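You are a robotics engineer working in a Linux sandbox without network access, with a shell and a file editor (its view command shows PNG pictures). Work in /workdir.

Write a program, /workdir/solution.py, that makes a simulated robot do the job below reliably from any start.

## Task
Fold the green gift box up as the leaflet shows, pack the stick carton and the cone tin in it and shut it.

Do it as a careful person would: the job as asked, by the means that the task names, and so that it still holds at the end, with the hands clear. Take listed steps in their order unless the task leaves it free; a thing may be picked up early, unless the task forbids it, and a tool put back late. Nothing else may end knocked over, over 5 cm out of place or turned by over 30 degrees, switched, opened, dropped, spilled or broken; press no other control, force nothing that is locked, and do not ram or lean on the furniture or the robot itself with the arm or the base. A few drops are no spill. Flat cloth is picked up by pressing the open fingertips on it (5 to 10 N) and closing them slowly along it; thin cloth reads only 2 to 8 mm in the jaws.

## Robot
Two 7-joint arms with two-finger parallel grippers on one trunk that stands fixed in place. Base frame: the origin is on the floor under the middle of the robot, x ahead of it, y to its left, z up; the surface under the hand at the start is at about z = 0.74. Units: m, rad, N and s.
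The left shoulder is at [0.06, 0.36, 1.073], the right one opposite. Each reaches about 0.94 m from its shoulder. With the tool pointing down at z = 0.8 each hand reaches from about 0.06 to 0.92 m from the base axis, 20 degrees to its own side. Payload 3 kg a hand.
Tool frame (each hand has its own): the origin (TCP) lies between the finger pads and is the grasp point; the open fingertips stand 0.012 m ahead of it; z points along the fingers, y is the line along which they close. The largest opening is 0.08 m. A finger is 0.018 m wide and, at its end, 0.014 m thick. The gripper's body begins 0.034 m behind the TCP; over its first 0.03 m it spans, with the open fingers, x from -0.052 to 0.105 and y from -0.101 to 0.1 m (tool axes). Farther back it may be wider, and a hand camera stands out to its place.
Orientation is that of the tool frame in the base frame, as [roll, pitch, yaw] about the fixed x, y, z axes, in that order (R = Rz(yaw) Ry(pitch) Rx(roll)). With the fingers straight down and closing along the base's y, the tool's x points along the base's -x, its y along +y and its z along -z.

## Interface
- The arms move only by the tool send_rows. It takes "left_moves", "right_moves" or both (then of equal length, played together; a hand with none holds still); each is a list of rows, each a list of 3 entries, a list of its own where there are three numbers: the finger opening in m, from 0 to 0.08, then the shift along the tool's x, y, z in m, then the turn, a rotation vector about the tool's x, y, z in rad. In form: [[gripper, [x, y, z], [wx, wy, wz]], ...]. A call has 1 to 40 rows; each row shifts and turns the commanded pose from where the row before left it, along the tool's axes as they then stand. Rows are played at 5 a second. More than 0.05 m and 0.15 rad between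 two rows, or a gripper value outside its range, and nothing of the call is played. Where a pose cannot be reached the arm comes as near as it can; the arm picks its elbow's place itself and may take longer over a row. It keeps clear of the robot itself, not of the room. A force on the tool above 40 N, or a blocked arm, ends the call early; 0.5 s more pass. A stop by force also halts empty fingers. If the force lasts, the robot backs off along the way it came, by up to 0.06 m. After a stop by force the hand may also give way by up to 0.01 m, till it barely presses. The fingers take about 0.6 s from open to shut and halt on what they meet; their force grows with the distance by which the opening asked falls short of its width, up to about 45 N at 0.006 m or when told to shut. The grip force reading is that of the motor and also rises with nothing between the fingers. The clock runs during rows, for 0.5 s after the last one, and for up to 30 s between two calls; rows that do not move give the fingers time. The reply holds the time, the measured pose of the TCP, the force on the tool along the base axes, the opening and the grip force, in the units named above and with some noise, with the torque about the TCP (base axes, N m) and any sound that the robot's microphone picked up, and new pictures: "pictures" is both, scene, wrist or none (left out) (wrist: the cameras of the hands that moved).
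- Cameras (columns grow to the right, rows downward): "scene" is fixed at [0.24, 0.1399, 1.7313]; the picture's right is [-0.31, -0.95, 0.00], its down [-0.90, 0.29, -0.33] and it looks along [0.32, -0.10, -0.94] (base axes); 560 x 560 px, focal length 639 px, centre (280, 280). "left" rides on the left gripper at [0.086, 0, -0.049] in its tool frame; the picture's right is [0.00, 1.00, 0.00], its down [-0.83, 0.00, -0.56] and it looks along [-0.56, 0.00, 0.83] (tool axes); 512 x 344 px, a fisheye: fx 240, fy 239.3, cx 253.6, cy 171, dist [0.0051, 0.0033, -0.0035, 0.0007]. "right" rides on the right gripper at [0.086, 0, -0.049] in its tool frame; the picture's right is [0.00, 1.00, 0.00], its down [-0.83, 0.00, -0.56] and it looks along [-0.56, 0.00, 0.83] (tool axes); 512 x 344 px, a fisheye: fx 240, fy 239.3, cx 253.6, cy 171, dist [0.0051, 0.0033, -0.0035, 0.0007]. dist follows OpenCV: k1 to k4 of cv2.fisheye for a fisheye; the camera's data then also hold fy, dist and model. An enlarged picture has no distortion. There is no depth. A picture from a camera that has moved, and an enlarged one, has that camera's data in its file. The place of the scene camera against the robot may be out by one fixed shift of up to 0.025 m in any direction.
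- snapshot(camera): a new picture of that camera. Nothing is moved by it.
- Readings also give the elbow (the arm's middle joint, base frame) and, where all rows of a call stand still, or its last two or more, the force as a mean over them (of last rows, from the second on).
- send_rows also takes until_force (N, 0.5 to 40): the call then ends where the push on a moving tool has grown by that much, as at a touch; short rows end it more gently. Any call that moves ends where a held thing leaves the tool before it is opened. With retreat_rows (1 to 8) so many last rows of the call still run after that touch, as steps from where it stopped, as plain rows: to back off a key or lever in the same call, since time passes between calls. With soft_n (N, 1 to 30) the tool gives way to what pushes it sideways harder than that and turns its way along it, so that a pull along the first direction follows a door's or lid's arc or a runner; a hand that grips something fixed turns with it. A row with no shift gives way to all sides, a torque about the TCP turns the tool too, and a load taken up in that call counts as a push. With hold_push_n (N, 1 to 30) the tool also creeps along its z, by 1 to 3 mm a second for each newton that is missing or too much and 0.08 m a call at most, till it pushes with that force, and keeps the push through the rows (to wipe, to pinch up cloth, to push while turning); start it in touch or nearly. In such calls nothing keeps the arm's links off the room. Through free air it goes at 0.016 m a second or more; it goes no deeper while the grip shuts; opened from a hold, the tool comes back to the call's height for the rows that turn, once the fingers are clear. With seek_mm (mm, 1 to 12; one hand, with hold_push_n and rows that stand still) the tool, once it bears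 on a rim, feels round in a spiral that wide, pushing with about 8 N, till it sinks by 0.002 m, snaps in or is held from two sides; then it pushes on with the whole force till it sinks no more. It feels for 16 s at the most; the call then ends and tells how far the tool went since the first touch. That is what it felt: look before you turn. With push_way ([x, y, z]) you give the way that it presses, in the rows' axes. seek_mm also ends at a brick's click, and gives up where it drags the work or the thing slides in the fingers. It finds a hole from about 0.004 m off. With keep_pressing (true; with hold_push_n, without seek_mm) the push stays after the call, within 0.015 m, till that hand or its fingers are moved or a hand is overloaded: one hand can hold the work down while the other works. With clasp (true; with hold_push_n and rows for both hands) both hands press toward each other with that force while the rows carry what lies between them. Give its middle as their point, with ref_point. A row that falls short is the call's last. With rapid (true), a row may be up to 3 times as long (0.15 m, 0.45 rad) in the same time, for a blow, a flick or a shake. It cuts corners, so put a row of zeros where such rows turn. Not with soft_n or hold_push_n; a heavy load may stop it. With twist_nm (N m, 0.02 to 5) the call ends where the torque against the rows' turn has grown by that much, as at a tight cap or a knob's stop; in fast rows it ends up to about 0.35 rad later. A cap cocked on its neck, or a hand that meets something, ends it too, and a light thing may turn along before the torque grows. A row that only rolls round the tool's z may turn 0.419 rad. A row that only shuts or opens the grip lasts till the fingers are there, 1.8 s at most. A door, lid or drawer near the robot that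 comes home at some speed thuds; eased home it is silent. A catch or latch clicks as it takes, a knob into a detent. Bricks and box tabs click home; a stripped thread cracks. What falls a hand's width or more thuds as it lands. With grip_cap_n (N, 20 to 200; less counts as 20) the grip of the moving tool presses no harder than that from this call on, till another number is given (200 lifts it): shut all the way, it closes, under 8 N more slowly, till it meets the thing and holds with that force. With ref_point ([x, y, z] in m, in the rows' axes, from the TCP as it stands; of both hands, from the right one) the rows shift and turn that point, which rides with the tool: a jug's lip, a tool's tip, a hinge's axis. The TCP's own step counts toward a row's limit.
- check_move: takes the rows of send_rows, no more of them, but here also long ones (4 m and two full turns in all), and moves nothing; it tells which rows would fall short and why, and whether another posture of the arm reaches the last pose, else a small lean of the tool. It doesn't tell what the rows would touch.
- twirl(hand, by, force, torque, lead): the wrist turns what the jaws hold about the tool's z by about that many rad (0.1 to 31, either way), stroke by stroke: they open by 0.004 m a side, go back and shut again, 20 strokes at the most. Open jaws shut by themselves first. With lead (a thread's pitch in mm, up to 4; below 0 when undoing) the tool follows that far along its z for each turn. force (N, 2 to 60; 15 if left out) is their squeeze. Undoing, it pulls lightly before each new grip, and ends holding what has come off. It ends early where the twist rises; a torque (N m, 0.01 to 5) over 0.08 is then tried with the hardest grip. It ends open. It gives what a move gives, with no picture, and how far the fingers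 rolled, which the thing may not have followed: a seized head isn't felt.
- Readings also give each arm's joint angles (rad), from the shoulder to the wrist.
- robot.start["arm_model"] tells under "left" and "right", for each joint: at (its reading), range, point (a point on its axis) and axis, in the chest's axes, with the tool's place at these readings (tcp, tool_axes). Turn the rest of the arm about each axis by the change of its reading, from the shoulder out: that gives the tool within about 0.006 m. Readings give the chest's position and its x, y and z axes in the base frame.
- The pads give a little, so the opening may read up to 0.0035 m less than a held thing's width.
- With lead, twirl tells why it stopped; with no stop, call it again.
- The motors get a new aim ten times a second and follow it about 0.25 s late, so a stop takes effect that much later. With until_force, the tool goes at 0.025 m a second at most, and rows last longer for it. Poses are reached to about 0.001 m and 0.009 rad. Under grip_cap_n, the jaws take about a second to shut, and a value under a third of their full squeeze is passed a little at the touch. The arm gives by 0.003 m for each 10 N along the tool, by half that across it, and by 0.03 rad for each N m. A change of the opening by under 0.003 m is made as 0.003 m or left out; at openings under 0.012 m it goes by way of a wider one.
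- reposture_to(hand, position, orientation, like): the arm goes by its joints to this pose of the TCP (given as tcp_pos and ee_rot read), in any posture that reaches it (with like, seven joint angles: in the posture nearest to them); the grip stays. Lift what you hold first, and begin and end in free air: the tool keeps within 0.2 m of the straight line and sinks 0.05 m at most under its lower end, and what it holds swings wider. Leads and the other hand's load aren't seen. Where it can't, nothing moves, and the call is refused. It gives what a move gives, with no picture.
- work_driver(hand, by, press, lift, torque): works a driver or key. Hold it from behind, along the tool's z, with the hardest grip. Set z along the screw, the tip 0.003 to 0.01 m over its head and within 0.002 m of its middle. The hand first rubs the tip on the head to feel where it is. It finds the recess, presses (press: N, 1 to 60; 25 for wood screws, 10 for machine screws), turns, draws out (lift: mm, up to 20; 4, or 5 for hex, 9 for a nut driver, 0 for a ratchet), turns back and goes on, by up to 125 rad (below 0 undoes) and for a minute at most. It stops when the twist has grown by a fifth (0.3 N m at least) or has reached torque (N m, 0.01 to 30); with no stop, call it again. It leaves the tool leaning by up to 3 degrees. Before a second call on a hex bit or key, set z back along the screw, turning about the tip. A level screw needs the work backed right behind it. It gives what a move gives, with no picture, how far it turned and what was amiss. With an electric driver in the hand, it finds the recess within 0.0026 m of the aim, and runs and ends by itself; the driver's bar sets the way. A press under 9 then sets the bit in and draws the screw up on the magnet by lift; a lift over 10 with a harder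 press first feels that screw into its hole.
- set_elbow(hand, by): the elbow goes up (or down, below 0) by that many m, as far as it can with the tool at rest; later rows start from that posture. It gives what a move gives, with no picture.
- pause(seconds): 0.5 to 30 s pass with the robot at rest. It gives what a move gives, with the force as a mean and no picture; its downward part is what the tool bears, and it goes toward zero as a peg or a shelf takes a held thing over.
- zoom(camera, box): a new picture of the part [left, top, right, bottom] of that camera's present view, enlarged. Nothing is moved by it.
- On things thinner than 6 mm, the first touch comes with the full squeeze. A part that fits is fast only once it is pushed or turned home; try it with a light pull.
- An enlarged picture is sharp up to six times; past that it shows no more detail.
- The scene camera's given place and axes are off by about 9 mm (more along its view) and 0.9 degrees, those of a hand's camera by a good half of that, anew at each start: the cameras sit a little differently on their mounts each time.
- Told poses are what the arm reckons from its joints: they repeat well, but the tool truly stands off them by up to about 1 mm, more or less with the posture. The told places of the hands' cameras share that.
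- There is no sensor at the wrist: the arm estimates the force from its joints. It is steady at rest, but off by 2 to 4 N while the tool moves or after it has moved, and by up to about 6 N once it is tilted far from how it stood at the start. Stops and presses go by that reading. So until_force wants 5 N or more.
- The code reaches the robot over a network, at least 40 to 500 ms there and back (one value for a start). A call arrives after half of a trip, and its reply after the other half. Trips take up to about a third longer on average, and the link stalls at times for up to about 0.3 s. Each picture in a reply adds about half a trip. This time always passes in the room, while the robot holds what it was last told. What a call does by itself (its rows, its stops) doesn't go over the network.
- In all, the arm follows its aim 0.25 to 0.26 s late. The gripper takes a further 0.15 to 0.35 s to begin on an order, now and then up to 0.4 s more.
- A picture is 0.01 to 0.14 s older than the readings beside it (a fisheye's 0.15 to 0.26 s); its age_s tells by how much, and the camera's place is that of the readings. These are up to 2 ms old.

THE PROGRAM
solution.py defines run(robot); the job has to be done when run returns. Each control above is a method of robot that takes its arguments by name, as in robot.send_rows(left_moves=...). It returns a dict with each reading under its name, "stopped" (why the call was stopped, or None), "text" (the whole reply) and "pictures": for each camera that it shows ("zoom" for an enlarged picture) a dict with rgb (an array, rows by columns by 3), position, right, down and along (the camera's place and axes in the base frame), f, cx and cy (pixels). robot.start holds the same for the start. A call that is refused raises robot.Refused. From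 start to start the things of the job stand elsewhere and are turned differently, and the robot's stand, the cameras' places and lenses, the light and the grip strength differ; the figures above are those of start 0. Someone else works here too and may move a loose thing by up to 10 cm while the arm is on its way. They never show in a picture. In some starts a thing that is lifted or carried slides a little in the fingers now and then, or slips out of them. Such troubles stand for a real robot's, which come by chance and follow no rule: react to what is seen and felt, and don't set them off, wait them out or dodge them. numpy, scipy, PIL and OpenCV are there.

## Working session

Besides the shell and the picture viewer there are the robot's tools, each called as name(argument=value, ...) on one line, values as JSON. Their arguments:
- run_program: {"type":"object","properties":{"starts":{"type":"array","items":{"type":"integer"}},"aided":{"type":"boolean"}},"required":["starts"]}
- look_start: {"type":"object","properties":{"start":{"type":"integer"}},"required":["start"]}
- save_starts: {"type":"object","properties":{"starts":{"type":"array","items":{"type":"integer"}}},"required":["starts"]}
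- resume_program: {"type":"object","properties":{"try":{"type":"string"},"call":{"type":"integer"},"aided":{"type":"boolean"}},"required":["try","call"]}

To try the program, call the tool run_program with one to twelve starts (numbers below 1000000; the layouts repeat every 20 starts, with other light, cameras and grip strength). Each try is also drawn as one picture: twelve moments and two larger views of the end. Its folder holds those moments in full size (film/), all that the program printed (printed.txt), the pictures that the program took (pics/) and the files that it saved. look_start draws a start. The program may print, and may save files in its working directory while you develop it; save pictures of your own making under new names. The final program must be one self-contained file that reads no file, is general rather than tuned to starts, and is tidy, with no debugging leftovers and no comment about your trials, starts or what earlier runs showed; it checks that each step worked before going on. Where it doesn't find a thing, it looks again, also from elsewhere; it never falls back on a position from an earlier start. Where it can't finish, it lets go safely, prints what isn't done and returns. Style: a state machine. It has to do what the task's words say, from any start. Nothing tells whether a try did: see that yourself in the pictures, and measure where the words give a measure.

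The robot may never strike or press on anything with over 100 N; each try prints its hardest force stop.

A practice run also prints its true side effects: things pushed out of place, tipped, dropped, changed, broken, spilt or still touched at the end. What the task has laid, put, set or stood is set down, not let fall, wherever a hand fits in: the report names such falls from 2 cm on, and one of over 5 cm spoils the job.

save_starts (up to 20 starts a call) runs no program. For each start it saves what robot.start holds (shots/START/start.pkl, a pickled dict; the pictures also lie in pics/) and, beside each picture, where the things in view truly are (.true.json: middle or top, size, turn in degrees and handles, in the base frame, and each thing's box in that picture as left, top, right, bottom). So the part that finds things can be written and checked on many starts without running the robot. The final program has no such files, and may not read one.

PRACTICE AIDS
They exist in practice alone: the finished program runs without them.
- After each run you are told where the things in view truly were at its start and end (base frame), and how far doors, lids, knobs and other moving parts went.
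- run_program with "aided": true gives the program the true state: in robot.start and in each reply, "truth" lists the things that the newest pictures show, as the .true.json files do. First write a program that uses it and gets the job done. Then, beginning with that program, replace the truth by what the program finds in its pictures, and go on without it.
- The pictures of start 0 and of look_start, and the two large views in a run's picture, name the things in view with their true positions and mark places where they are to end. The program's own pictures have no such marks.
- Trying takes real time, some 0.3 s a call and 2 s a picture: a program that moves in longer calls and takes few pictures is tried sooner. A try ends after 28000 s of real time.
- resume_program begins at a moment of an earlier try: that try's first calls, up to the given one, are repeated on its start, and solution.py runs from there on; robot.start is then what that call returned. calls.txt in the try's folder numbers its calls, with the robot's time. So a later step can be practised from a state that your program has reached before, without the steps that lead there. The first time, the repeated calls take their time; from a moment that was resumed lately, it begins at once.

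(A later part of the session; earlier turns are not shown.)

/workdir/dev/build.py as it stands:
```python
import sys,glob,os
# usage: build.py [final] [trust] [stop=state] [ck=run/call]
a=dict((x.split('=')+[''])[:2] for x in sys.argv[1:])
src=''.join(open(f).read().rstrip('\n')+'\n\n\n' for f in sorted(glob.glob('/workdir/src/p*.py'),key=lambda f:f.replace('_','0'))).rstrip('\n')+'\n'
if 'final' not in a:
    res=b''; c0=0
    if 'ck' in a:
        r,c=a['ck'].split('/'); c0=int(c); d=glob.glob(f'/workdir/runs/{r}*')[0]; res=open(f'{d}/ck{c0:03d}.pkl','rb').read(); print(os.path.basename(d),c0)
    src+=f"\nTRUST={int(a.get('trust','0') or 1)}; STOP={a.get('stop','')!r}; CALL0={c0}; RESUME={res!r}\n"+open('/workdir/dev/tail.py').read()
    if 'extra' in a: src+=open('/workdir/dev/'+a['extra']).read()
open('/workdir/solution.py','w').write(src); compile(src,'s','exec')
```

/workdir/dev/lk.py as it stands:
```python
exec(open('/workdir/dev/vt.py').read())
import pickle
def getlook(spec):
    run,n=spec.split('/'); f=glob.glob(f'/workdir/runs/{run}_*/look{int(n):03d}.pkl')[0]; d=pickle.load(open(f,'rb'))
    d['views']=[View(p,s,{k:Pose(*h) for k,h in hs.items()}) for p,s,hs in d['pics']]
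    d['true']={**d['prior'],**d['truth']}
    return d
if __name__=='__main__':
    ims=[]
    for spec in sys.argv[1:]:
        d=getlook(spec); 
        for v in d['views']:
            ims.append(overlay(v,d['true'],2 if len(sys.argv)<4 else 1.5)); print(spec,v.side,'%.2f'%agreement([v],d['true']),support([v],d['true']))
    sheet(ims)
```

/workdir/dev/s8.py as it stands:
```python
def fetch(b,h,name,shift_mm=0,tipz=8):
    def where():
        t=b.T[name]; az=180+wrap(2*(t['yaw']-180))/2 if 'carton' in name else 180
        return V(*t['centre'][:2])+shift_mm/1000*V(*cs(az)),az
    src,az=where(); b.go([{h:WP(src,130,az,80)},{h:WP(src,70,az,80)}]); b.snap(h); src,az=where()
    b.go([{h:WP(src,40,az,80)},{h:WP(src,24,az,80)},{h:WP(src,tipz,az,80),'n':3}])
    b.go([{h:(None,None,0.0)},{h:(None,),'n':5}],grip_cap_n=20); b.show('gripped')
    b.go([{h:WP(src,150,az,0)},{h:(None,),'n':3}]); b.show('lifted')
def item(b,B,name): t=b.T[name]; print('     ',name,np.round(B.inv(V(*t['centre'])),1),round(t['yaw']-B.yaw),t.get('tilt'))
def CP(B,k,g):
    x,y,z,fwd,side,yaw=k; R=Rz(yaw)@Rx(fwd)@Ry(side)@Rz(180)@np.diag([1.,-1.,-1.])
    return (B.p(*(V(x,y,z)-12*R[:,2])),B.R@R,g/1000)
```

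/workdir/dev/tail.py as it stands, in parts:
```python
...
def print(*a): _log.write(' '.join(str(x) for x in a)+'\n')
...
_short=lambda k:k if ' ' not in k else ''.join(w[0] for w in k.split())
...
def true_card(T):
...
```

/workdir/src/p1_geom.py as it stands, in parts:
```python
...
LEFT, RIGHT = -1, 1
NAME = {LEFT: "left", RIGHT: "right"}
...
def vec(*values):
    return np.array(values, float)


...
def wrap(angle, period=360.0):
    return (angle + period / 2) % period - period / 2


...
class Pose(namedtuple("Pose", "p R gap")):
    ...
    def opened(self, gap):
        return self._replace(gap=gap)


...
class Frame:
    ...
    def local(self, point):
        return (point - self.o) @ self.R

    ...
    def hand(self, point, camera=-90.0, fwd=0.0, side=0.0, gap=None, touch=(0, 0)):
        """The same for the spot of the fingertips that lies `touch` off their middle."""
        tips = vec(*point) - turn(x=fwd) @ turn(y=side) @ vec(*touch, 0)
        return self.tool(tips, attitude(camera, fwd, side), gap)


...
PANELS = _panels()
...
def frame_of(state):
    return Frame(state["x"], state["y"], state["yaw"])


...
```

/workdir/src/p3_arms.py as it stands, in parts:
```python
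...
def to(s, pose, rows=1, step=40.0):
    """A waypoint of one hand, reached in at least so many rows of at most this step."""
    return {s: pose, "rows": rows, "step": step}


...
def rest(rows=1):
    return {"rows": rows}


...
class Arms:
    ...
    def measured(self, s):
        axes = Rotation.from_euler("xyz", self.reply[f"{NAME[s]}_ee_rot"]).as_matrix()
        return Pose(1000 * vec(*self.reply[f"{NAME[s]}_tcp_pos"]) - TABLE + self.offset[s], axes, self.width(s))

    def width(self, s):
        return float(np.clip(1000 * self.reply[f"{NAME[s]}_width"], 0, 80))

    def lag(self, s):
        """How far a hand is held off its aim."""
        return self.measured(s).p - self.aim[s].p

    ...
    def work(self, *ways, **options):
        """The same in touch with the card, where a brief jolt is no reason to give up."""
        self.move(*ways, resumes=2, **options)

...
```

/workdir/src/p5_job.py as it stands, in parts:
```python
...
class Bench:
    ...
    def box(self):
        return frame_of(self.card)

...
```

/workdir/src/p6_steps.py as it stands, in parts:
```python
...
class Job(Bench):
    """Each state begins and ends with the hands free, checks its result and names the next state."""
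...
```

```bash
cd /workdir; R=runs/082_start4; grep -E "^#(2[3-9]|3[0-9]|4[0-9]) " $R/moves.txt | sed 's/ j\[[^]]*\]//g' | cut -c1-200; echo; grep -E "^#(14[0-9]|15[0-9]) " $R/moves.txt | sed 's/ j\[[^]]*\]//g' | cut -c1-200; grep -n "desk" $R/log.txt | head -1 | cut -c140-; ls $R/film
```

```text
#23 44s align:1242 l [594. 118. 102.] e[ 0.9 -1.  -0.2] F[1. 0. 1.] w0.0 r [ 565. -229.  102.] e[ 0.8 -0.1 -0.3] F[ 0. -0. -2.] w0.0
#26 46s align:1249 l [594. 118.  24.] e[ 0.2  0.  -0.2] F[1. 0. 2.] w0.0 r [ 565. -228.   24.] e[-0.2  0.3 -0.5] F[ 1.  0. -1.] w0.0
#27 48s touch_table:975 l [594. 118.  10.] e[-0.  -0.9  0.1] F[-1.  0.  2.] w0.0 r [ 565. -228.   10.] e[0.2 0.8 0.3] F[ 1. -1.  0.] w0.0
#28 53s align:1252 l [522. 151. 142.] e[-0.1  0.1 -0.1] F[ 1. -0.  0.] w0.0 r [ 522. -191.  142.] e[ 0.3  0.2 -0.3] F[ 1. -0. -2.] w0.0
#31 58s overlook:953 l [453. 241. 222.] e[-0.1 -0.6  0.3] F[-1.  1.  1.] w79.6 r [ 366. -256.  222.] e[-0.3  1.3 -0.2] F[ 3. -1. -3.] w80.0
#33 63s align:1242 l [579. 139. 102.] e[ 0.7 -0.   0.1] F[ 1. -1.  3.] w0.0 r [ 519. -203.  102.] e[-0.2  0.9  0.3] F[-1.  0. -0.] w0.0
#36 65s align:1249 l [579. 140.  24.] e[-0.5  0.   0.4] F[ 2. -0.  2.] w0.0 r [ 519. -203.   24.] e[-0.1  0.7  0.9] F[-1.  2. -1.] w0.0
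#37 67s touch_table:975 l [579. 140.  10.] e[-0.2 -0.1 -0.2] F[ 2. -0.  3.] w0.0 r [ 519. -203.   10.] e[0.2 0.7 0.4] F[1. 0. 0.] w0.0
#38 71s align:1252 l [522. 151. 142.] e[-0.7  0.3 -0.1] F[-0. -0.  0.] w0.0 r [ 522. -191.  142.] e[ 0.3  1.3 -0.6] F[ 0.  0. -1.] w0.0
#41 76s overlook:953 l [444. 243. 222.] e[-0.   0.2  0.7] F[ 1.  1. -1.] w79.7 r [ 364. -256.  222.] e[-0.3  1.7  0. ] F[ 3.  0. -1.] w80.0
#42 79s align:1242 l [572. 143. 102.] e[ 0.8 -0.2  0. ] F[-0.  0.  1.] w0.0 r [ 516. -201.  102.] e[ 0.5  1.6 -0.7] F[ 1. -0. -1.] w0.0
#45 81s align:1249 l [572. 142.  24.] e[0.8 0.4 0.6] F[ 1. -0.  3.] w0.0 r [ 516. -201.   24.] e[-0.2  0.6 -0.6] F[ 2.  1. -2.] w0.0
#46 84s touch_table:975 l [572. 142.  10.] e[0.6 0.2 0.5] F[ 2. -1.  1.] w0.0 r [ 516. -201.   10.] e[0.1 1.1 0.2] F[2. 2. 0.] w0.0
#47 88s align:1252 l [522. 151. 142.] e[-0.1  0.4  0.7] F[ 1. -0.  0.] w0.0 r [ 522. -191.  142.] e[-0.2  1.1  0.4] F[-1. -1. -2.] w0.0

#141 317s hold_tuck:1013 l [466. 314. 222.] e[-0.3 -0.4 -0.1] F[0. 0. 2.] w79.6 r [592.   9. 209.] e[-0.   0.5 -0.8] F[ 1. -0.  0.] w79.6
#142 320s pinch:992 l [466. 314. 222.] e[-0.4 -0.3 -0.1] F[0. 0. 2.] w79.6 r [592.   9. 209.] e[-0.   0.5 -0.8] F[1. 0. 0.] w2.6
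#143 322s hold_tuck:1016 l [466. 314. 222.] e[-0.6 -0.3 -0. ] F[1. 0. 2.] w79.6 r [537.   9. 213.] e[ 0.3 -0.1  2.5] F[ 2. -2.  6.] w2.6
#145 323s side:1449 l [476. 332. 108.] e[-0.3 -0.6 -0.8] F[-2. -1.  1.] w0.0 r [537.   9. 213.] e[ 0.3 -0.1  2.5] F[ 3. -1.  6.] w2.6
#147 337s side:1450 l [469. 217.  96.] e[-0.4 -0.7 -0.3] F[ 2. -1.  1.] w64.3 r [537.   9. 213.] e[ 0.7 -0.1  2.4] F[ 1. -1.  5.] w2.6
#148 342s side:1456 l [469. 164.  36.] e[-0.2 -0.8  0.3] F[ 2. -1.  4.] w64.3 r [537.   9. 213.] e[0.5 0.1 2.4] F[ 2. -0.  3.] w2.6
#149 345s side:1457 l [469. 163.  36.] e[-0.3  0.2 -0.5] F[-0.  2.  2.] w8.7 r [537.   9. 213.] e[ 0.7 -0.3  2.3] F[ 3. -2.  4.] w2.6
#150 349s side:1461 l [469. 164.  22.] e[ 0.2 -1.4  8.3] F[-4.  1. 25.] w13.6 r [537.   9. 213.] e[-0.4  0.6  2.4] F[2. 2. 2.] w2.6
#151 352s side:1464 l [469. 164. 142.] e[ 0.5 -1.1  0.1] F[ 1. -1. -1.] w49.6 r [537.   9. 213.] e[0.  0.7 2.4] F[2. 0. 6.] w2.6
#152 354s overlook:953 l [466. 312. 222.] e[-0.6 -0.9 -0.3] F[ 1. -0.  1.] w79.7 r [537.   9. 213.] e[0.  0.7 2.4] F[ 2. -0.  4.] w2.6
#154 361s release_tuck:1023 l [466. 312. 222.] e[-0.   0.  -0.4] F[ 0. -1.  1.] w79.7 r [ 492. -142.  282.] e[-0.2 -0.2 -0.9] F[ 2.  1. -1.] w80.0
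#155 362s overlook:953 l [466. 312. 222.] e[ 0.2  0.2 -0.5] F[1. 0. 1.] w79.7 r [ 470. -193.  222.] e[ 0.4 -0.1 -0.8] F[ 1.  1. -1.] w80.0
, -90)} [-2.1 -0.   1.8 -0.5 -0.2 -0.3  0.1 -1.5 -2. ] [-4.4 -1.7  0.3  0.   0.   0.4 -0.1  1.5 -1. ]
00_0s.png
01_27s.png
02_44s.png
03_67s.png
04_88s.png
05_107s.png
06_135s.png
07_185s.png
08_234s.png
09_284s.png
10_342s.png
11_363s.png
```

```bash
cd /workdir; ls dev; grep -n "def " dev/s6.py dev/s7.py dev/s8.py | head -40
```

```text
build.py
c1.py
c10.py
c2.py
c3.py
c4.py
c5.py
c6.py
c7.py
c8.py
c9.py
clr.py
e1.py
e10.py
e11.py
e12.py
e13.py
e14.py
e15.py
e16.py
e17.py
e18.py
e19.py
e2.py
e20.py
e21.py
e22.py
e23.py
e24.py
e25.py
e26.py
e27.py
e28.py
e29.py
e3.py
e30.py
e31.py
e32.py
e33.py
e34.py
e35.py
e36.py
e37.py
e38.py
e4.py
e5.py
e6.py
e7.py
e8.py
e9.py
kin.py
lg.sh
lib.py
lib2.py
lk.py
mk.sh
model.py
rect.py
res.sh
s10.py
s2.py
s3.py
s4.py
s5.py
s6.py
s7.py
s8.py
s9.py
sheet.py
st.py
t1.py
tail.py
top.py
top2.py
v1.py
v2.py
v3.py
v4.py
v5.py
v6.py
v7.py
v8.py
vt.py
x1.py
dev/s6.py:1:def tuck_pose(B,h,a,r,g=None,roll=0,up=0):
dev/s6.py:5:def hold_tuck(b,B,h,a=80):
dev/s6.py:10:def side2(b,B,h):
dev/s6.py:12:    def M(tag,ks): rep(b,b.go(ks,pictures='wrist'),tag,B)
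dev/s6.py:16:    def A(a): return arc(a,ip(a,[5,35,70],[4.5,5,1]),ip(a,[35,70],[9,12]),ip(a,[5,20,50,90],[0,20,20,15]))
dev/s7.py:1:def lock(b,B,h,deep=10):
dev/s7.py:3:    def M(tag,ks): rep(b,b.go(ks,pictures='wrist'),tag,B)
dev/s7.py:11:def side3(b,B,h):
dev/s7.py:13:    def M(tag,ks): rep(b,b.go(ks,pictures='wrist'),tag,B)
dev/s7.py:17:    def A(a): return arc(a,ip(a,[5,35,70],[4.5,5,1]),ip(a,[35,70],[9,12]),ip(a,[5,20,50,90],[0,20,20,15]))
dev/s7.py:21:def let_tuck(b,B,h):
dev/s7.py:23:def side_pose(B,s,x,z,ln,turn,N,y=0):
dev/s7.py:28:def raise_side(b,B,h):
dev/s7.py:31:    def M(tag,ks): rep(b,b.go(ks,pictures='wrist'),tag,B)
dev/s7.py:32:    def A(a,roll=0):
dev/s7.py:40:def fold_over(b,B,h):
dev/s7.py:42:    def M(tag,ks): rep(b,b.go(ks,pictures='wrist'),tag,B)
dev/s8.py:1:def fetch(b,h,name,shift_mm=0,tipz=8):
dev/s8.py:2:    def where():
dev/s8.py:9:def item(b,B,name): t=b.T[name]; print('     ',name,np.round(B.inv(V(*t['centre'])),1),round(t['yaw']-B.yaw),t.get('tilt'))
dev/s8.py:10:def CP(B,k,g):
```

```bash
cd /workdir; cat dev/s7.py; grep -l "click" runs/0[5-7]*/log.txt; for r in $(grep -l "click" runs/0[5-7]*/log.txt); do echo $r; grep -B4 -A1 "click" $r | cut -c1-260; done | tail -40
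```

```text
def lock(b,B,h,deep=10):
    s=SG[h]
    def M(tag,ks): rep(b,b.go(ks,pictures='wrist'),tag,B)
    G=lambda z,g,x=105,ln=0: H(B,(s*x,-8,z),-90,0,s*ln,g=g)
    M('20',[{h:G(24,35,100)},{h:(None,),'n':2},{h:G(24,20,101)},{h:(None,),'n':2}])
    M('shut',[{h:G(24,0,103)},{h:(None,),'n':4}])
    M('loose',[{h:G(24,13,104)},{h:(None,),'n':4}])
    M('palm',[{h:G(14,13,104),'n':6},{h:(None,)}])
    M('palm2',[{h:G(deep,13,104),'n':4},{h:(None,)}])
    M('open',[{h:G(20,50)},{h:(None,),'n':3},{h:G(90,50)}])
def side3(b,B,h):
    s=SG[h]; P=lambda x,z,ln=0: SP(B,s,x,z,ln); o='left' if s>0 else 'right'; T=lambda r,roll=0,up=0: tuck_pose(B,o,90,r,0,roll,up)
    def M(tag,ks): rep(b,b.go(ks,pictures='wrist'),tag,B)
    M('edge',[{h:P(250,90)},{h:P(245,15),o:T(203,3,2)},{h:P(242,2),'n':3},{h:P(236,2)},{h:P(231.5,2),'n':4},{h:(None,)}])
    M('down',[{h:P(230,2),o:T(203),'n':4},{o:T(199.5),'n':2},{o:(None,)}])
    arc=side_arc(B,s,108.2,0)
    def A(a): return arc(a,ip(a,[5,35,70],[4.5,5,1]),ip(a,[35,70],[9,12]),ip(a,[5,20,50,90],[0,20,20,15]))
    for S in ([5,6,7.5,9,11,13,16,19,22,26,30,34,38],[43,49,56,63,70,77,84,89]): M(f'side {S[-1]}',[{h:A(a)} for a in S+S[-1:]])
    for S in (OVER2[:6],OVER2[6:],[(70,55,0),(62,50,0),(58,40,0)],[(58,28,0),(58,24,0)]):
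        M(f'over {S[-1]}',[{h:P(*k),'step':0.006} for k in S+S[-1:]])
def let_tuck(b,B,h):
    b.go([{h:tuck_pose(B,h,90,203),'n':2},{h:(None,None,0.08)},{h:(None,),'n':3},{h:tuck_pose(B,h,90,260)}])
def side_pose(B,s,x,z,ln,turn,N,y=0):
    R=Ry(s*ln)@Rz(-90+s*turn)@np.diag([1.,-1.,-1.]); N=V(s*N[0],0,N[1])
    t=V(s*x,y,z)+9*np.sign(N@R[:,0])*R[:,0]*(abs(N@R[:,0])>1e-6)+14*np.sign(N@R[:,1])*R[:,1]*(abs(N@R[:,1])>1e-6); t[1]=y
    return (B.p(*(t-12*R[:,2])),B.R@R,0.0)
OVER3=[(109.7,96,15),(98,95.5,13),(88,90,10),(79.5,81,6),(73.5,71,2),(71,64.5,0),(70,60,0),(68,55,0),(62,48,0),(58,40,0),(58,24,0)]
def raise_side(b,B,h):
    s=SG[h]; o='left' if s>0 else 'right'; T=lambda r,roll=0,up=0: tuck_pose(B,o,90,r,0,roll,up)
    P=lambda x,z,ln: side_pose(B,s,x,z,ln,90,(1,0))
    def M(tag,ks): rep(b,b.go(ks,pictures='wrist'),tag,B)
    def A(a,roll=0):
        pre,sl,ln=ip(a,[0,14],[0,1.2]),ip(a,[0,24,45,89],[36,35,32,30]),ip(a,[0,24,40,65,89],[30,35,44,38,16])
        hx,hz=216.4*V(*cs(roll)); a+=roll; c,sn=cs(a); f=min(ln,90-a); L=126.3-pre
        return side_pose(B,s,hx-108.2+L*c+1.5*sn-sl*cs(f)[1],hz+1.5+L*sn-1.5*c-sl*cs(f)[0],ln,ip(a,[56,86],[90,0]),(sn,-c) if a>50 else (1,0),ip(a,[56,86],[0,-8]))
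    M('edge',[{h:P(260,100,20)},{h:P(250,30,30),o:T(203,8.5,1)},{h:P(230,18,30),'n':2},{h:A(0,8.5),'n':3},{h:(None,)}])
    M('down',[{h:A(24*t,8.5*(1-t)),o:T(203,8.5*(1-t),1-t)} for t in np.linspace(0.1,1,10)]+[{o:T(199.5),'n':2},{o:(None,)}])
    for S in ([27,30,34,39,44,50],[56,61,66,71,76,81,86,89]): M(f'side {S[-1]}',[{h:A(a)} for a in S+S[-1:]])
    M('opened',[{h:SP(B,s,*OVER3[0],g=g)} for g in np.linspace(8,GS,8)]+[{h:(None,),'n':2}])
def fold_over(b,B,h):
    s=SG[h]; P=lambda x,z,ln=0: SP(B,s,x,z,ln)
    def M(tag,ks): rep(b,b.go(ks,pictures='wrist'),tag,B)
    for S in (OVER3[1:3],OVER3[3:6],OVER3[6:8],OVER3[8:]):
        M(f'over {S[-1]}',[{h:P(*k),'step':0.006} for k in S+S[-1:]])
runs/062_start3/log.txt
runs/066_start3/log.txt
runs/068_start3/log.txt
runs/062_start3/log.txt
[lean0] t=336.1 l: e=[ 0.1  1.  -0.3] a=0.2 F=[0.8 0.6 2. ] w=9.0 r: e=[0.9 0.4 2.8] a=0.6 F=[0.5 2.7 5.1] w=2.7 ey=-0.26
      bw=88.4 fw=84.2 lfe=89.5 liw=102.7 low=89.8 lwt=77.7 lid=2.0 rbe=71.1 rfe=75.6 | box [-1.   0.2] dyaw 0.0 z 0.742 tilt 0
[loose] t=338.1 l: e=[-0.3  0.3 -0.7] a=0.2 F=[ 0.5  0.2 -0.9] w=13.3 r: e=[1.  0.1 2.8] a=0.6 F=[0.5 2.5 4.2] w=2.7 ey=-0.26
      bw=88.5 fw=84.2 lfe=89.5 liw=101.8 low=89.6 lwt=77.3 lid=1.9 rbe=71.1 rfe=75.6 | box [-0.6  0.2] dyaw -0.1 z 0.742 tilt 0
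NOTE heard: click, click
[palm] t=340.6 l: e=[ 1.  -0.3  4.5] a=0.7 F=[-4.4  0.6 11.9] w=13.3 r: e=[ 0.8 -0.1  2.8] a=0.6 F=[0.4 1.6 5.4] w=2.7 ey=-0.26
runs/066_start3/log.txt
[shut] t=398.8 l: e=[ 0.5 -0.3  4.1] a=0.5 F=[-0.5  1.1  5.3] w=2.7 r: e=[ 1.9 -2.1  1.8] a=0.4 F=[-1.5 -2.8  4. ] w=9.0 ey=-0.21
      bw=89.2 fw=87.5 lwt=88.0 lid=2.0 rbe=89.8 rfe=89.8 riw=107.9 row=90.3 rwt=72.2 | box [1.  2.3] dyaw -0.1 z 0.741 tilt 0
[loose] t=400.9 l: e=[ 0.5 -0.2  4.1] a=0.5 F=[-0.6  0.8  5.6] w=2.7 r: e=[ 1.3 -0.2 -0.2] a=0.4 F=[0.1 1.7 0.3] w=13.3 ey=-0.21
      bw=89.2 fw=87.5 lwt=88.0 lid=1.9 rbe=89.5 rfe=89.5 riw=100.7 row=89.6 rwt=78.5 | box [1.  2.3] dyaw -0.1 z 0.741 tilt 0
NOTE heard: click, click
[palm] t=403.3 l: e=[ 0.2 -0.3  4.1] a=0.5 F=[-0.5  0.9  5.1] w=2.7 r: e=[1.3 0.7 4.6] a=0.6 F=[-5.6 -1.1 12.1] w=13.3 ey=-0.20
runs/068_start3/log.txt
[shut] t=397.5 l: e=[ 0.2 -0.4  3.8] a=0.5 F=[1.9 1.9 6. ] w=2.7 r: e=[ 1.4 -2.4  1.9] a=0.4 F=[-3.9 -4.1  5.2] w=9.0 ey=-0.20
      bw=88.9 fw=87.3 lwt=87.9 rbe=89.8 rfe=89.9 riw=108.8 row=90.3 rwt=71.3 | box [ 1.  -1.4] dyaw -0.2 z 0.741 tilt 0
[loose] t=399.6 l: e=[ 0.2 -0.4  3.8] a=0.4 F=[1.5 1.  5.8] w=2.7 r: e=[ 1.1 -0.4 -0.1] a=0.2 F=[ 0.2  0.9 -0.5] w=13.3 ey=-0.20
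      bw=88.9 fw=87.4 lwt=87.9 rbe=89.5 rfe=89.5 riw=100.4 row=89.6 rwt=78.8 | box [ 1.  -1.3] dyaw 0.1 z 0.742 tilt 0
NOTE heard: click, click
[palm] t=402.0 l: e=[ 0.  -0.4  3.8] a=0.4 F=[1.6 1.5 5.8] w=2.7 r: e=[1.  0.5 4.7] a=0.6 F=[-4.5 -1.4 10.8] w=13.3 ey=-0.20
```

```bash
cd /workdir; python3 dev/lk.py 082/144 082/157
```

```text
082/144 -1 0.90 (np.int64(164), np.int64(182))
082/157 -1 0.36 (np.int64(43), np.int64(120))
082/157 1 0.38 (np.int64(78), np.int64(204))
```

View /workdir/tmp/sheet.png

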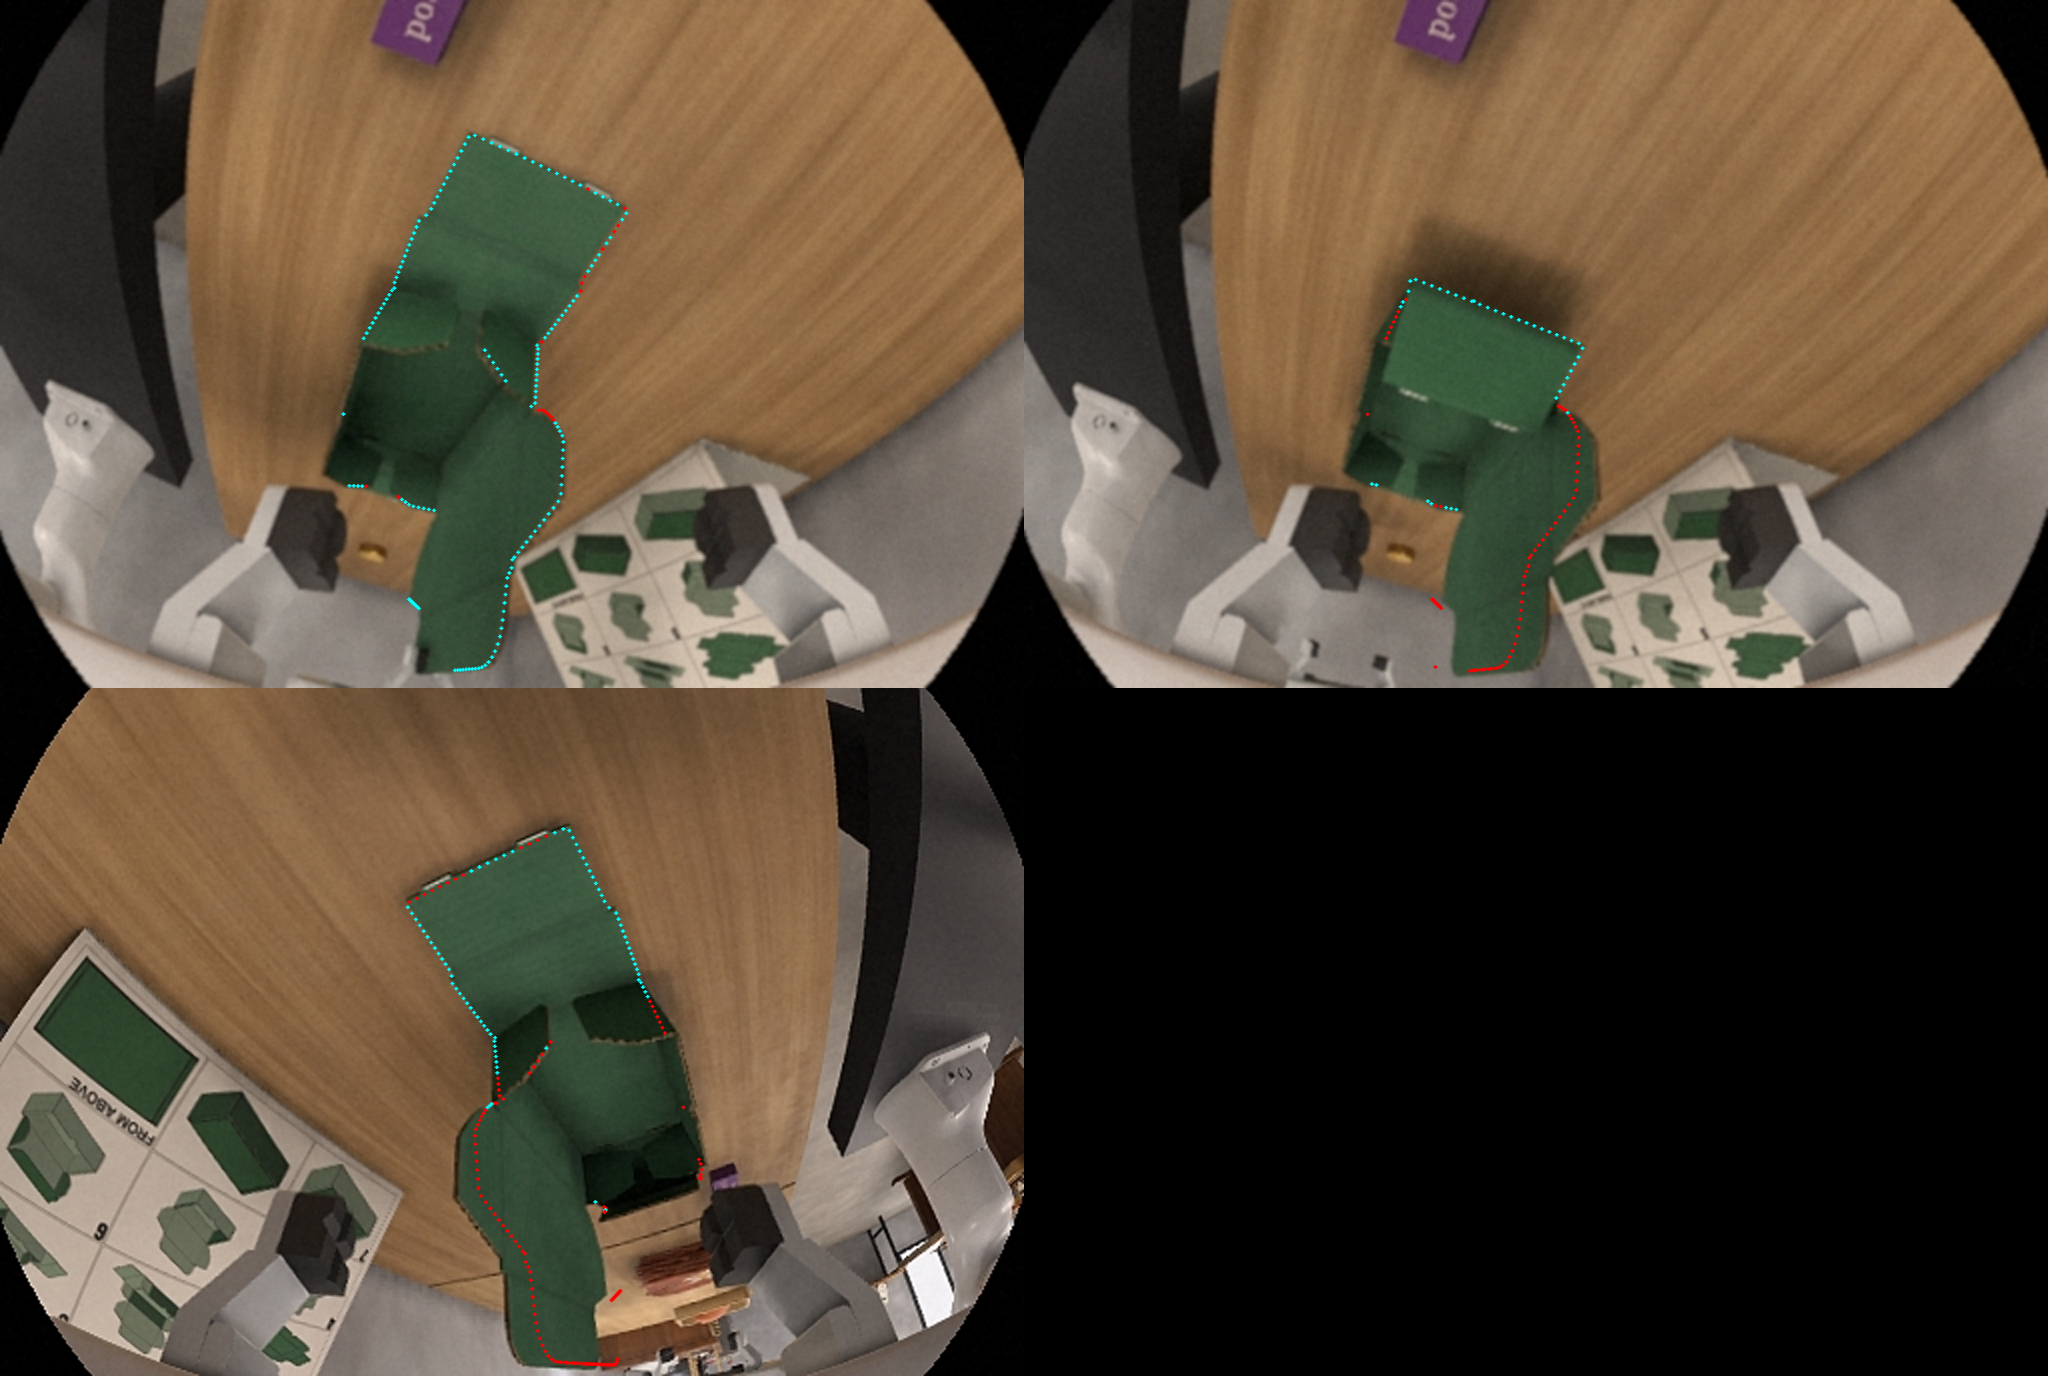

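```bash
cd /workdir; cat > dev/xlib.py <<'EOF'
def tell(job,tag,s=None,cam=None):
    spy=job.arms.robot; spy.T={}; spy.snapshot(camera=cam or 'scene'); t=true_card(spy.T); a=job.arms; B=job.box
    o=f'[{tag}] {spy.t:.0f}s '+' '.join(f"{NAME[h][0]}: e{a.lag(h)@B.R} F{(vec(*a.reply[NAME[h]+'_force'])@B.R).round()} w{a.width(h):.1f}" for h in ([s] if s else NAME))
    o+=' | '+' '.join(f'{_short(k)}={v:.1f}' for k,v in t.items() if k in PANELS and abs(v)>1.5)
    if 'x' in t: o+=f" box {B.local(frame_of(t).o)[:2]} {wrap(t['yaw']-B.yaw):.1f}"
    print(o); return t
def run(robot):
    job=Job(robot)
    try: experiment(job,job.arms)
    except Exception: print(traceback.format_exc()[-700:])
EOF
cat > dev/y1.py <<'EOF'
exec(XLIB)
def experiment(job,arms):
    job.card.update(x=478.0,y=59.7,yaw=-89.6); box=job.box; s=LEFT
    A=lambda x,z,gap: box.hand((s*x,-8,z),gap=gap)
    arms.aim={**arms.aim,LEFT:A(103,24,0),RIGHT:arms.measured(RIGHT).opened(0)}
    tell(job,'pinched',s)
    arms.work(to(s,A(104,24,13)),rest(4)); tell(job,'loose',s)
    arms.work(to(s,A(104,14,13),6),rest(2)); tell(job,'14',s)
    arms.work(to(s,A(104,10,13),4),rest(2)); tell(job,'10',s)
    for x in (102,100,104,106,108):
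        arms.work(to(s,A(x,11,13),3),rest(2)); tell(job,f'x{x}',s)
        if 'click' in arms.heard: break
EOF
python3 - <<'EOF'
p='/workdir/dev/build.py'; s=open(p).read()
s=s.replace("src+=open('/workdir/dev/'+a['extra']).read()","src+=open('/workdir/dev/'+a['extra']).read().replace('exec(XLIB)',open('/workdir/dev/xlib.py').read())")
open(p,'w').write(s)
EOF
python3 dev/build.py ck=082/140 extra=y1.py
```

```text
082_start4 140
```

resume_program(try="082_start4", call=149, aided=true)

```text
start 4: the program ran to its end; ended at 359 s after 17 calls; force stops 2, the hardest at 40 N; side effects: gift mailer flap is still touched; gift mailer left side is still touched; gift mailer left inner is still touched; gift mailer left roll is still touched; picture: runs/083_start4/film.png
truly, at the start (base frame, m): green gift box middle [0.448, -0.044, 0.741], turned -95.0 degrees; stick carton middle [0.468, 0.299, 0.749], turned -74.0 degrees; green gift box inside top [0.452, -0.044, 0.743], turned -95.0 degrees; cone tin middle [0.533, -0.411, 0.749], turned -62.0 degrees; green gift box left back ear middle [0.545, 0.078, 0.741], turned to 0.0 degrees (shut 90.0, open 0.0); green gift box left lid wing middle [0.631, 0.061, 0.741], turned to 0.0 degrees (shut 90.0, open 0.0); green gift box left wall top middle [0.463, 0.128, 0.741], turned to 0.0 degrees (shut 90.0, open 0.0); green gift box left inner wall middle [0.465, 0.161, 0.741], turned to 0.0 degrees (shut 90.0, open 0.0); green gift box left outer wall middle [0.46, 0.094, 0.741], turned to 0.0 degrees (shut 90.0, open 0.0); green gift box right back ear middle [0.523, -0.181, 0.742], turned to -0.0 degrees (shut 90.0, open 0.0); green gift box back wall middle [0.535, -0.051, 0.741],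 turned to 0.0 degrees (shut 90.0, open 0.0); green gift box lid middle [0.62, -0.058, 0.742], turned to -0.0 degrees (shut 90.0, open 0.0); green gift box right inner wall middle [0.431, -0.249, 0.741], turned to 0.0 degrees (shut 90.0, open 0.0); green gift box right wall top middle [0.434, -0.216, 0.741], turned to 0.0 degrees (shut 90.0, open 0.0); green gift box right outer wall middle [0.437, -0.183, 0.741], turned to -0.0 degrees (shut 90.0, open 0.0); green gift box right lid wing middle [0.611, -0.177, 0.742], turned to 0.0 degrees (shut 90.0, open 0.0)
truly, at the end (base frame, m): green gift box middle [0.474, 0.06, 0.741], turned -89.0 degrees; stick carton middle [0.378, 0.401, 0.749], turned -90.0 degrees; green gift box inside top [0.478, 0.06, 0.743], turned -89.0 degrees; cone tin middle [0.533, -0.411, 0.749], turned -62.0 degrees; green gift box left inner wall middle [0.474, 0.159, 0.775], turned to 103.2 degrees (shut 90.0, open 0.0); green gift box left outer wall middle [0.473, 0.169, 0.772], turned to 89.5 degrees (shut 90.0, open 0.0); green gift box left front ear middle [0.438, 0.165, 0.774], turned to 89.4 degrees (shut 90.0, open 0.0); green gift box left wall top middle [0.473, 0.166, 0.804], turned to 71.2 degrees (shut 90.0, open 0.0); green gift box left back ear middle [0.506, 0.166, 0.772], turned to 89.5 degrees (shut 90.0, open 0.0); green gift box tuck flap middle [0.537, 0.061, 0.939], turned to 1.5 degrees (shut 90.0, open 0.0); green gift box left lid wing middle [0.534, 0.18, 0.858], turned to 0.0 degrees (shut 90.0, open 0.0); green gift box lid middle [0.535, 0.061, 0.857], turned to 1.5 degrees (shut 90.0, open 0.0); green gift box front wall middle [0.414, 0.06, 0.772], turned to 82.3 degrees (shut 90.0, open 0.0); green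 gift box right lid wing middle [0.536, -0.059, 0.858], turned to 0.1 degrees (shut 90.0, open 0.0); green gift box back wall middle [0.532, 0.061, 0.772], turned to 87.1 degrees (shut 90.0, open 0.0); green gift box right back ear middle [0.51, -0.054, 0.772], turned to 67.7 degrees (shut 90.0, open 0.0)
truly, parts that move: green gift box left back ear turns from 90 (shut) to 0 (open) degrees: 0 at the start, -19.4 to 89.9 on the way, 89.5 at the end; green gift box left lid wing turns from 90 (shut) to 0 (open) degrees: 0 at the start, 0 to 0.1 on the way, 0 at the end; green gift box left wall top turns from 90 (shut) to 0 (open) degrees: 0 at the start, -0.4 to 71.2 on the way, 71.2 at the end; green gift box left inner wall turns from 90 (shut) to 0 (open) degrees: 0 at the start, 0 to 120 on the way, 103.2 at the end; green gift box left outer wall turns from 90 (shut) to 0 (open) degrees: 0 at the start, 0 to 90.4 on the way, 89.5 at the end; green gift box right back ear turns from 90 (shut) to 0 (open) degrees: -0 at the start, -19.4 to 67.9 on the way, 67.7 at the end; green gift box back wall turns from 90 (shut) to 0 (open) degrees: 0 at the start, -0.1 to 144.5 on the way, 87.1 at the end; green gift box lid turns from 90 (shut) to 0 (open) degrees: -0 at the start, -0.7 to 3.2 on the way, 1.5 at the end
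```

```bash
cd /workdir; cat $(ls -d runs/* | tail -1)/log.txt | cut -c1-230
```

```text
[pinched] 345s l: e[-0.3 -0.5 -0.5] F[-2. -0.  2.] w8.7 | li=120.0 lo=90.4 lt=59.6 lfe=90.0 lbe=89.9 tuck=1.6 lid=1.9 front=80.6 back=87.9 rbe=67.7 box [ 0.2 -4.3] 0.0
[loose] 346s l: e[ 1.1 -0.4 -0.6] F[3. 1. 2.] w12.9 | li=118.9 lo=90.2 lt=55.1 lfe=89.7 lbe=89.7 tuck=1.7 lid=1.6 front=80.9 back=87.3 rbe=67.7 box [-1.  -4.3] 0.0
[14] 349s l: e[ 1.2 -0.1  4.8] F[-2. -3. 18.] w13.3 | li=114.4 lo=89.9 lt=60.0 lfe=89.5 lbe=89.6 tuck=1.6 lid=1.6 front=81.4 back=86.9 rbe=67.7 box [-1.  -4.3] 0.0
[10] 350s l: e[1.4 0.  8.1] F[-2. -4. 28.] w13.6 | li=108.6 lo=89.7 lt=65.8 lfe=89.5 lbe=89.5 tuck=1.6 lid=1.6 front=81.9 back=87.0 rbe=67.7 box [-1.  -4.3] 0.0
[x102] 352s l: e[-0.4  0.1  6.6] F[-6. -5. 25.] w13.9 | li=103.4 lo=89.5 lfe=89.6 lt=71.0 lbe=89.5 tuck=1.6 lid=1.6 front=82.2 back=87.0 rbe=67.7 box [-0.8 -3.7] 0.2
[x100] 354s l: e[-1.5  0.3  6.6] F[-9. -4. 25.] w14.3 | li=103.7 lo=90.0 lfe=90.7 lt=70.6 lbe=89.6 lid=1.6 front=82.3 back=87.1 rbe=67.7 box [-0.3 -3.6] 0.4
[x104] 355s l: e[2.2 0.4 6.6] F[-1. -3. 24.] w13.9 | li=103.1 lo=89.5 lfe=89.5 lt=71.2 lbe=89.5 lid=1.6 front=82.3 back=87.1 rbe=67.7 box [-0.  -3.7] 0.2
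[x106] 357s l: e[4.  0.4 6.6] F[ 4. -1. 22.] w13.8 | li=103.1 lo=89.5 lfe=89.4 lt=71.2 lbe=89.5 lid=1.6 front=82.3 back=87.1 rbe=67.7 box [-0.  -3.7] 0.2
[x108] 359s l: e[5.9 0.5 6.7] F[ 7. -2. 21.] w13.8 | li=103.2 lo=89.5 lfe=89.4 lt=71.2 lbe=89.5 front=82.3 back=87.1 rbe=67.7 box [-0.5 -3.7] 0.2
```

```bash
cd /workdir; cat dev/clr.py; echo -----; cat dev/c9.py | head -40
```

```text
import numpy as np, os, sys
os.chdir('/workdir/tmp')
for f in ('lib.py','lib2.py','model.py','st.py','s2.py'): exec(open('/workdir/dev/'+f).read())
import builtins; print=builtins.print
def _samples(P,step=3.):
    P=np.array(P,float); out=[]
    for a,c in zip(P,np.roll(P,-1,0)):
        n=max(1,int(np.linalg.norm(c-a)/step)); out+=[a+(c-a)*i/n for i in range(n)]
    lo,hi=P.min(0),P.max(0); C=P.astype(np.float32)
    out+=[V(x,y) for x in np.arange(lo[0],hi[0],5) for y in np.arange(lo[1],hi[1],5) if cv2.pointPolygonTest(C,(float(x),float(y)),False)>0]
    return np.c_[np.array(out),np.full(len(out),1.5)]
SAMP={k:_samples(v[3]) for k,v in PANELS.items()}
def cloud(ang): return {k:SAMP[k]@R.T+t for k,(R,t) in placed(ang).items()}
def boxes(w):
    h=w/2; o={'body':(-19.5,19.5,-101,101,-110,-34),'nub':(-52,-28,-16,16,-85,-43),'cam':(76,106,-14,14,-80,-46),'grip':(-24,24,-88,88,-158,-110)}
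    for s,n in ((1,'+'),(-1,'-')):
        a=sorted((s*h,s*(h+14))); o['tip'+n]=(-9,9,a[0],a[1],-6,12)
        a=sorted((s*(h+8),s*(h+19))); o['mid'+n]=(-10,10,a[0],a[1],-20,-6)
        a=sorted((s*(h+5),s*(h+24))); o['up'+n]=(-10.5,10.5,a[0],a[1],-34,-20)
    return o
def caps(P,h,B):
    p,R=B.inv(P[0]),B.R.T@P[1]; sh=R.T@(B.inv(V(0.06,-0.36*SG[h],1.073))-p); d=V(sh[0],sh[1],0); d/=np.linalg.norm(d)
    j=V(0,0,-207)+88*d
    return {'stalk':(V(22,0,-92),V(80,0,-68),7),'wrist':(V(0,0,-150),V(0,0,-250),47),'j6':(j,j+V(0,0,-5),62)}
def sdf(P,h,B,pts):
    p,R=B.inv(P[0]),B.R.T@P[1]; q=(pts-p)@R; o={}
    for k,b in boxes((P[2] or 0)*1000).items():
        b=np.array(b).reshape(3,2); d=np.abs(q-b.mean(1))-(b[:,1]-b[:,0])/2
        o[k]=(np.linalg.norm(np.maximum(d,0),axis=1)+np.minimum(d.max(1),0)).min()
    for k,(a,c,r) in caps(P,h,B).items():
        t=np.clip((q-a)@(c-a)/((c-a)@(c-a)),0,1); o[k]=(np.linalg.norm(q-a-t[:,None]*(c-a),axis=1)-r).min()
    return o
_sph=np.random.default_rng(0).normal(size=(150,3)); _sph/=np.linalg.norm(_sph,axis=1)[:,None]
_hp={}
def handpts(P,h,B):
    p,R=B.inv(P[0]),B.R.T@P[1]; w=round((P[2] or 0)*1000)
    if w not in _hp:
        o={}
        for k,b in boxes(w).items():
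            g=[np.linspace(b[2*i],b[2*i+1],max(2,int((b[2*i+1]-b[2*i])/7)+1)) for i in range(3)]
            G=np.stack(np.meshgrid(*g),-1).reshape(-1,3); m=np.zeros(len(G),bool)
            for i in range(3): m|=(G[:,i]==b[2*i])|(G[:,i]==b[2*i+1])
            o[k]=G[m]
        _hp[w]=o
    o=dict(_hp[w])
    for k,(a,c,r) in caps(P,h,B).items(): o[k]=np.concatenate([a+(c-a)*t+r*_sph for t in (0,.5,1)])
    return {k:v@R.T+p for k,v in o.items()}
def clear(B,ang,hands,lim=10,skip=(),extra=None):
    C=cloud(ang); out=[]
    if extra: C.update(extra)
    for h,P in hands.items():
        for k,pts in C.items():
            for part,d in sdf(P,h,B,pts).items():
                d-=1.5
                if d<lim and not any((k==a or a=='*') and part.startswith(c) for a,c in skip): out.append((d,f'{h[0]}.{part}/{k}'))
        for part,pts in handpts(P,h,B).items():
            if pts[:,2].min()<lim and part[:3] not in('tip',): out.append((pts[:,2].min(),f'{h[0]}.{part}/table'))
    if len(hands)==2:
        for k,pts in handpts(hands['left'],'left',B).items():
            for part,d in sdf(hands['right'],'right',B,pts).items():
                if d<lim+(25 if k in('wrist','j6') and part in('wrist','j6') else 0): out.append((d,f'l.{k}/r.{part}'))
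    return sorted(out)
def pc(tag,*a,n=6,**k): print(tag,' '.join(f'{s}={d:.0f}' for d,s in clear(*a,**k)[:n]))
def draw(B,ang,hands,S=1.1,size=460):
    ims=[]
    for A in (np.array([[1,0,0],[0,-1,0]]),np.array([[1,0,0],[0,0,-1]]),np.array([[0,1,0],[0,0,-1]])):
        im=np.full((size*3//4,size,3),255,np.uint8); c=V(size/2,size*0.4 if A[1,1] else size*0.72)
        for h,P in hands.items():
            for k,pts in handpts(P,h,B).items():
                cv2.polylines(im,[cv2.convexHull((pts@A.T*S+c).astype(np.int32))],True,(200,0,0) if h=='left' else (0,0,220),1)
        for k,(R,t) in placed(ang).items():
            q=np.c_[np.array(PANELS[k][3]),np.full(len(PANELS[k][3]),1.5)]@R.T+t
            cv2.polylines(im,[(q@A.T*S+c).astype(np.int32)],True,(0,130,0),1,cv2.LINE_AA)
        ims.append(im)
    return np.hstack(ims)
B0=Frame((0.385,0.0),-90)
-----
exec(open('/workdir/dev/clr.py').read())
for f in ('s3.py','s4.py','s6.py','s9.py'): exec(open('/workdir/dev/'+f).read())
B=Frame((0.48,0.06),-90)
ang={'bw':89.3,'fw':89.3,'lid':0.5,'rlw':94,'llw':94}
for n in 'lr': ang.update({n+'be':90,n+'fe':90,n+'ow':90,n+'wt':90,n+'iw':90})
for side,x,r in ((40,30,27),(30,30,26),(50,20,30)):
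  for t in (0,45,75,90,100,110):
    ang['tf']=t; pc(f'{side} t={t}',B,ang,{'right':crease_pose(B,t,r,0,side,x)},skip=[('tf','tip'),('tf','mid'),('tf','up')])
```

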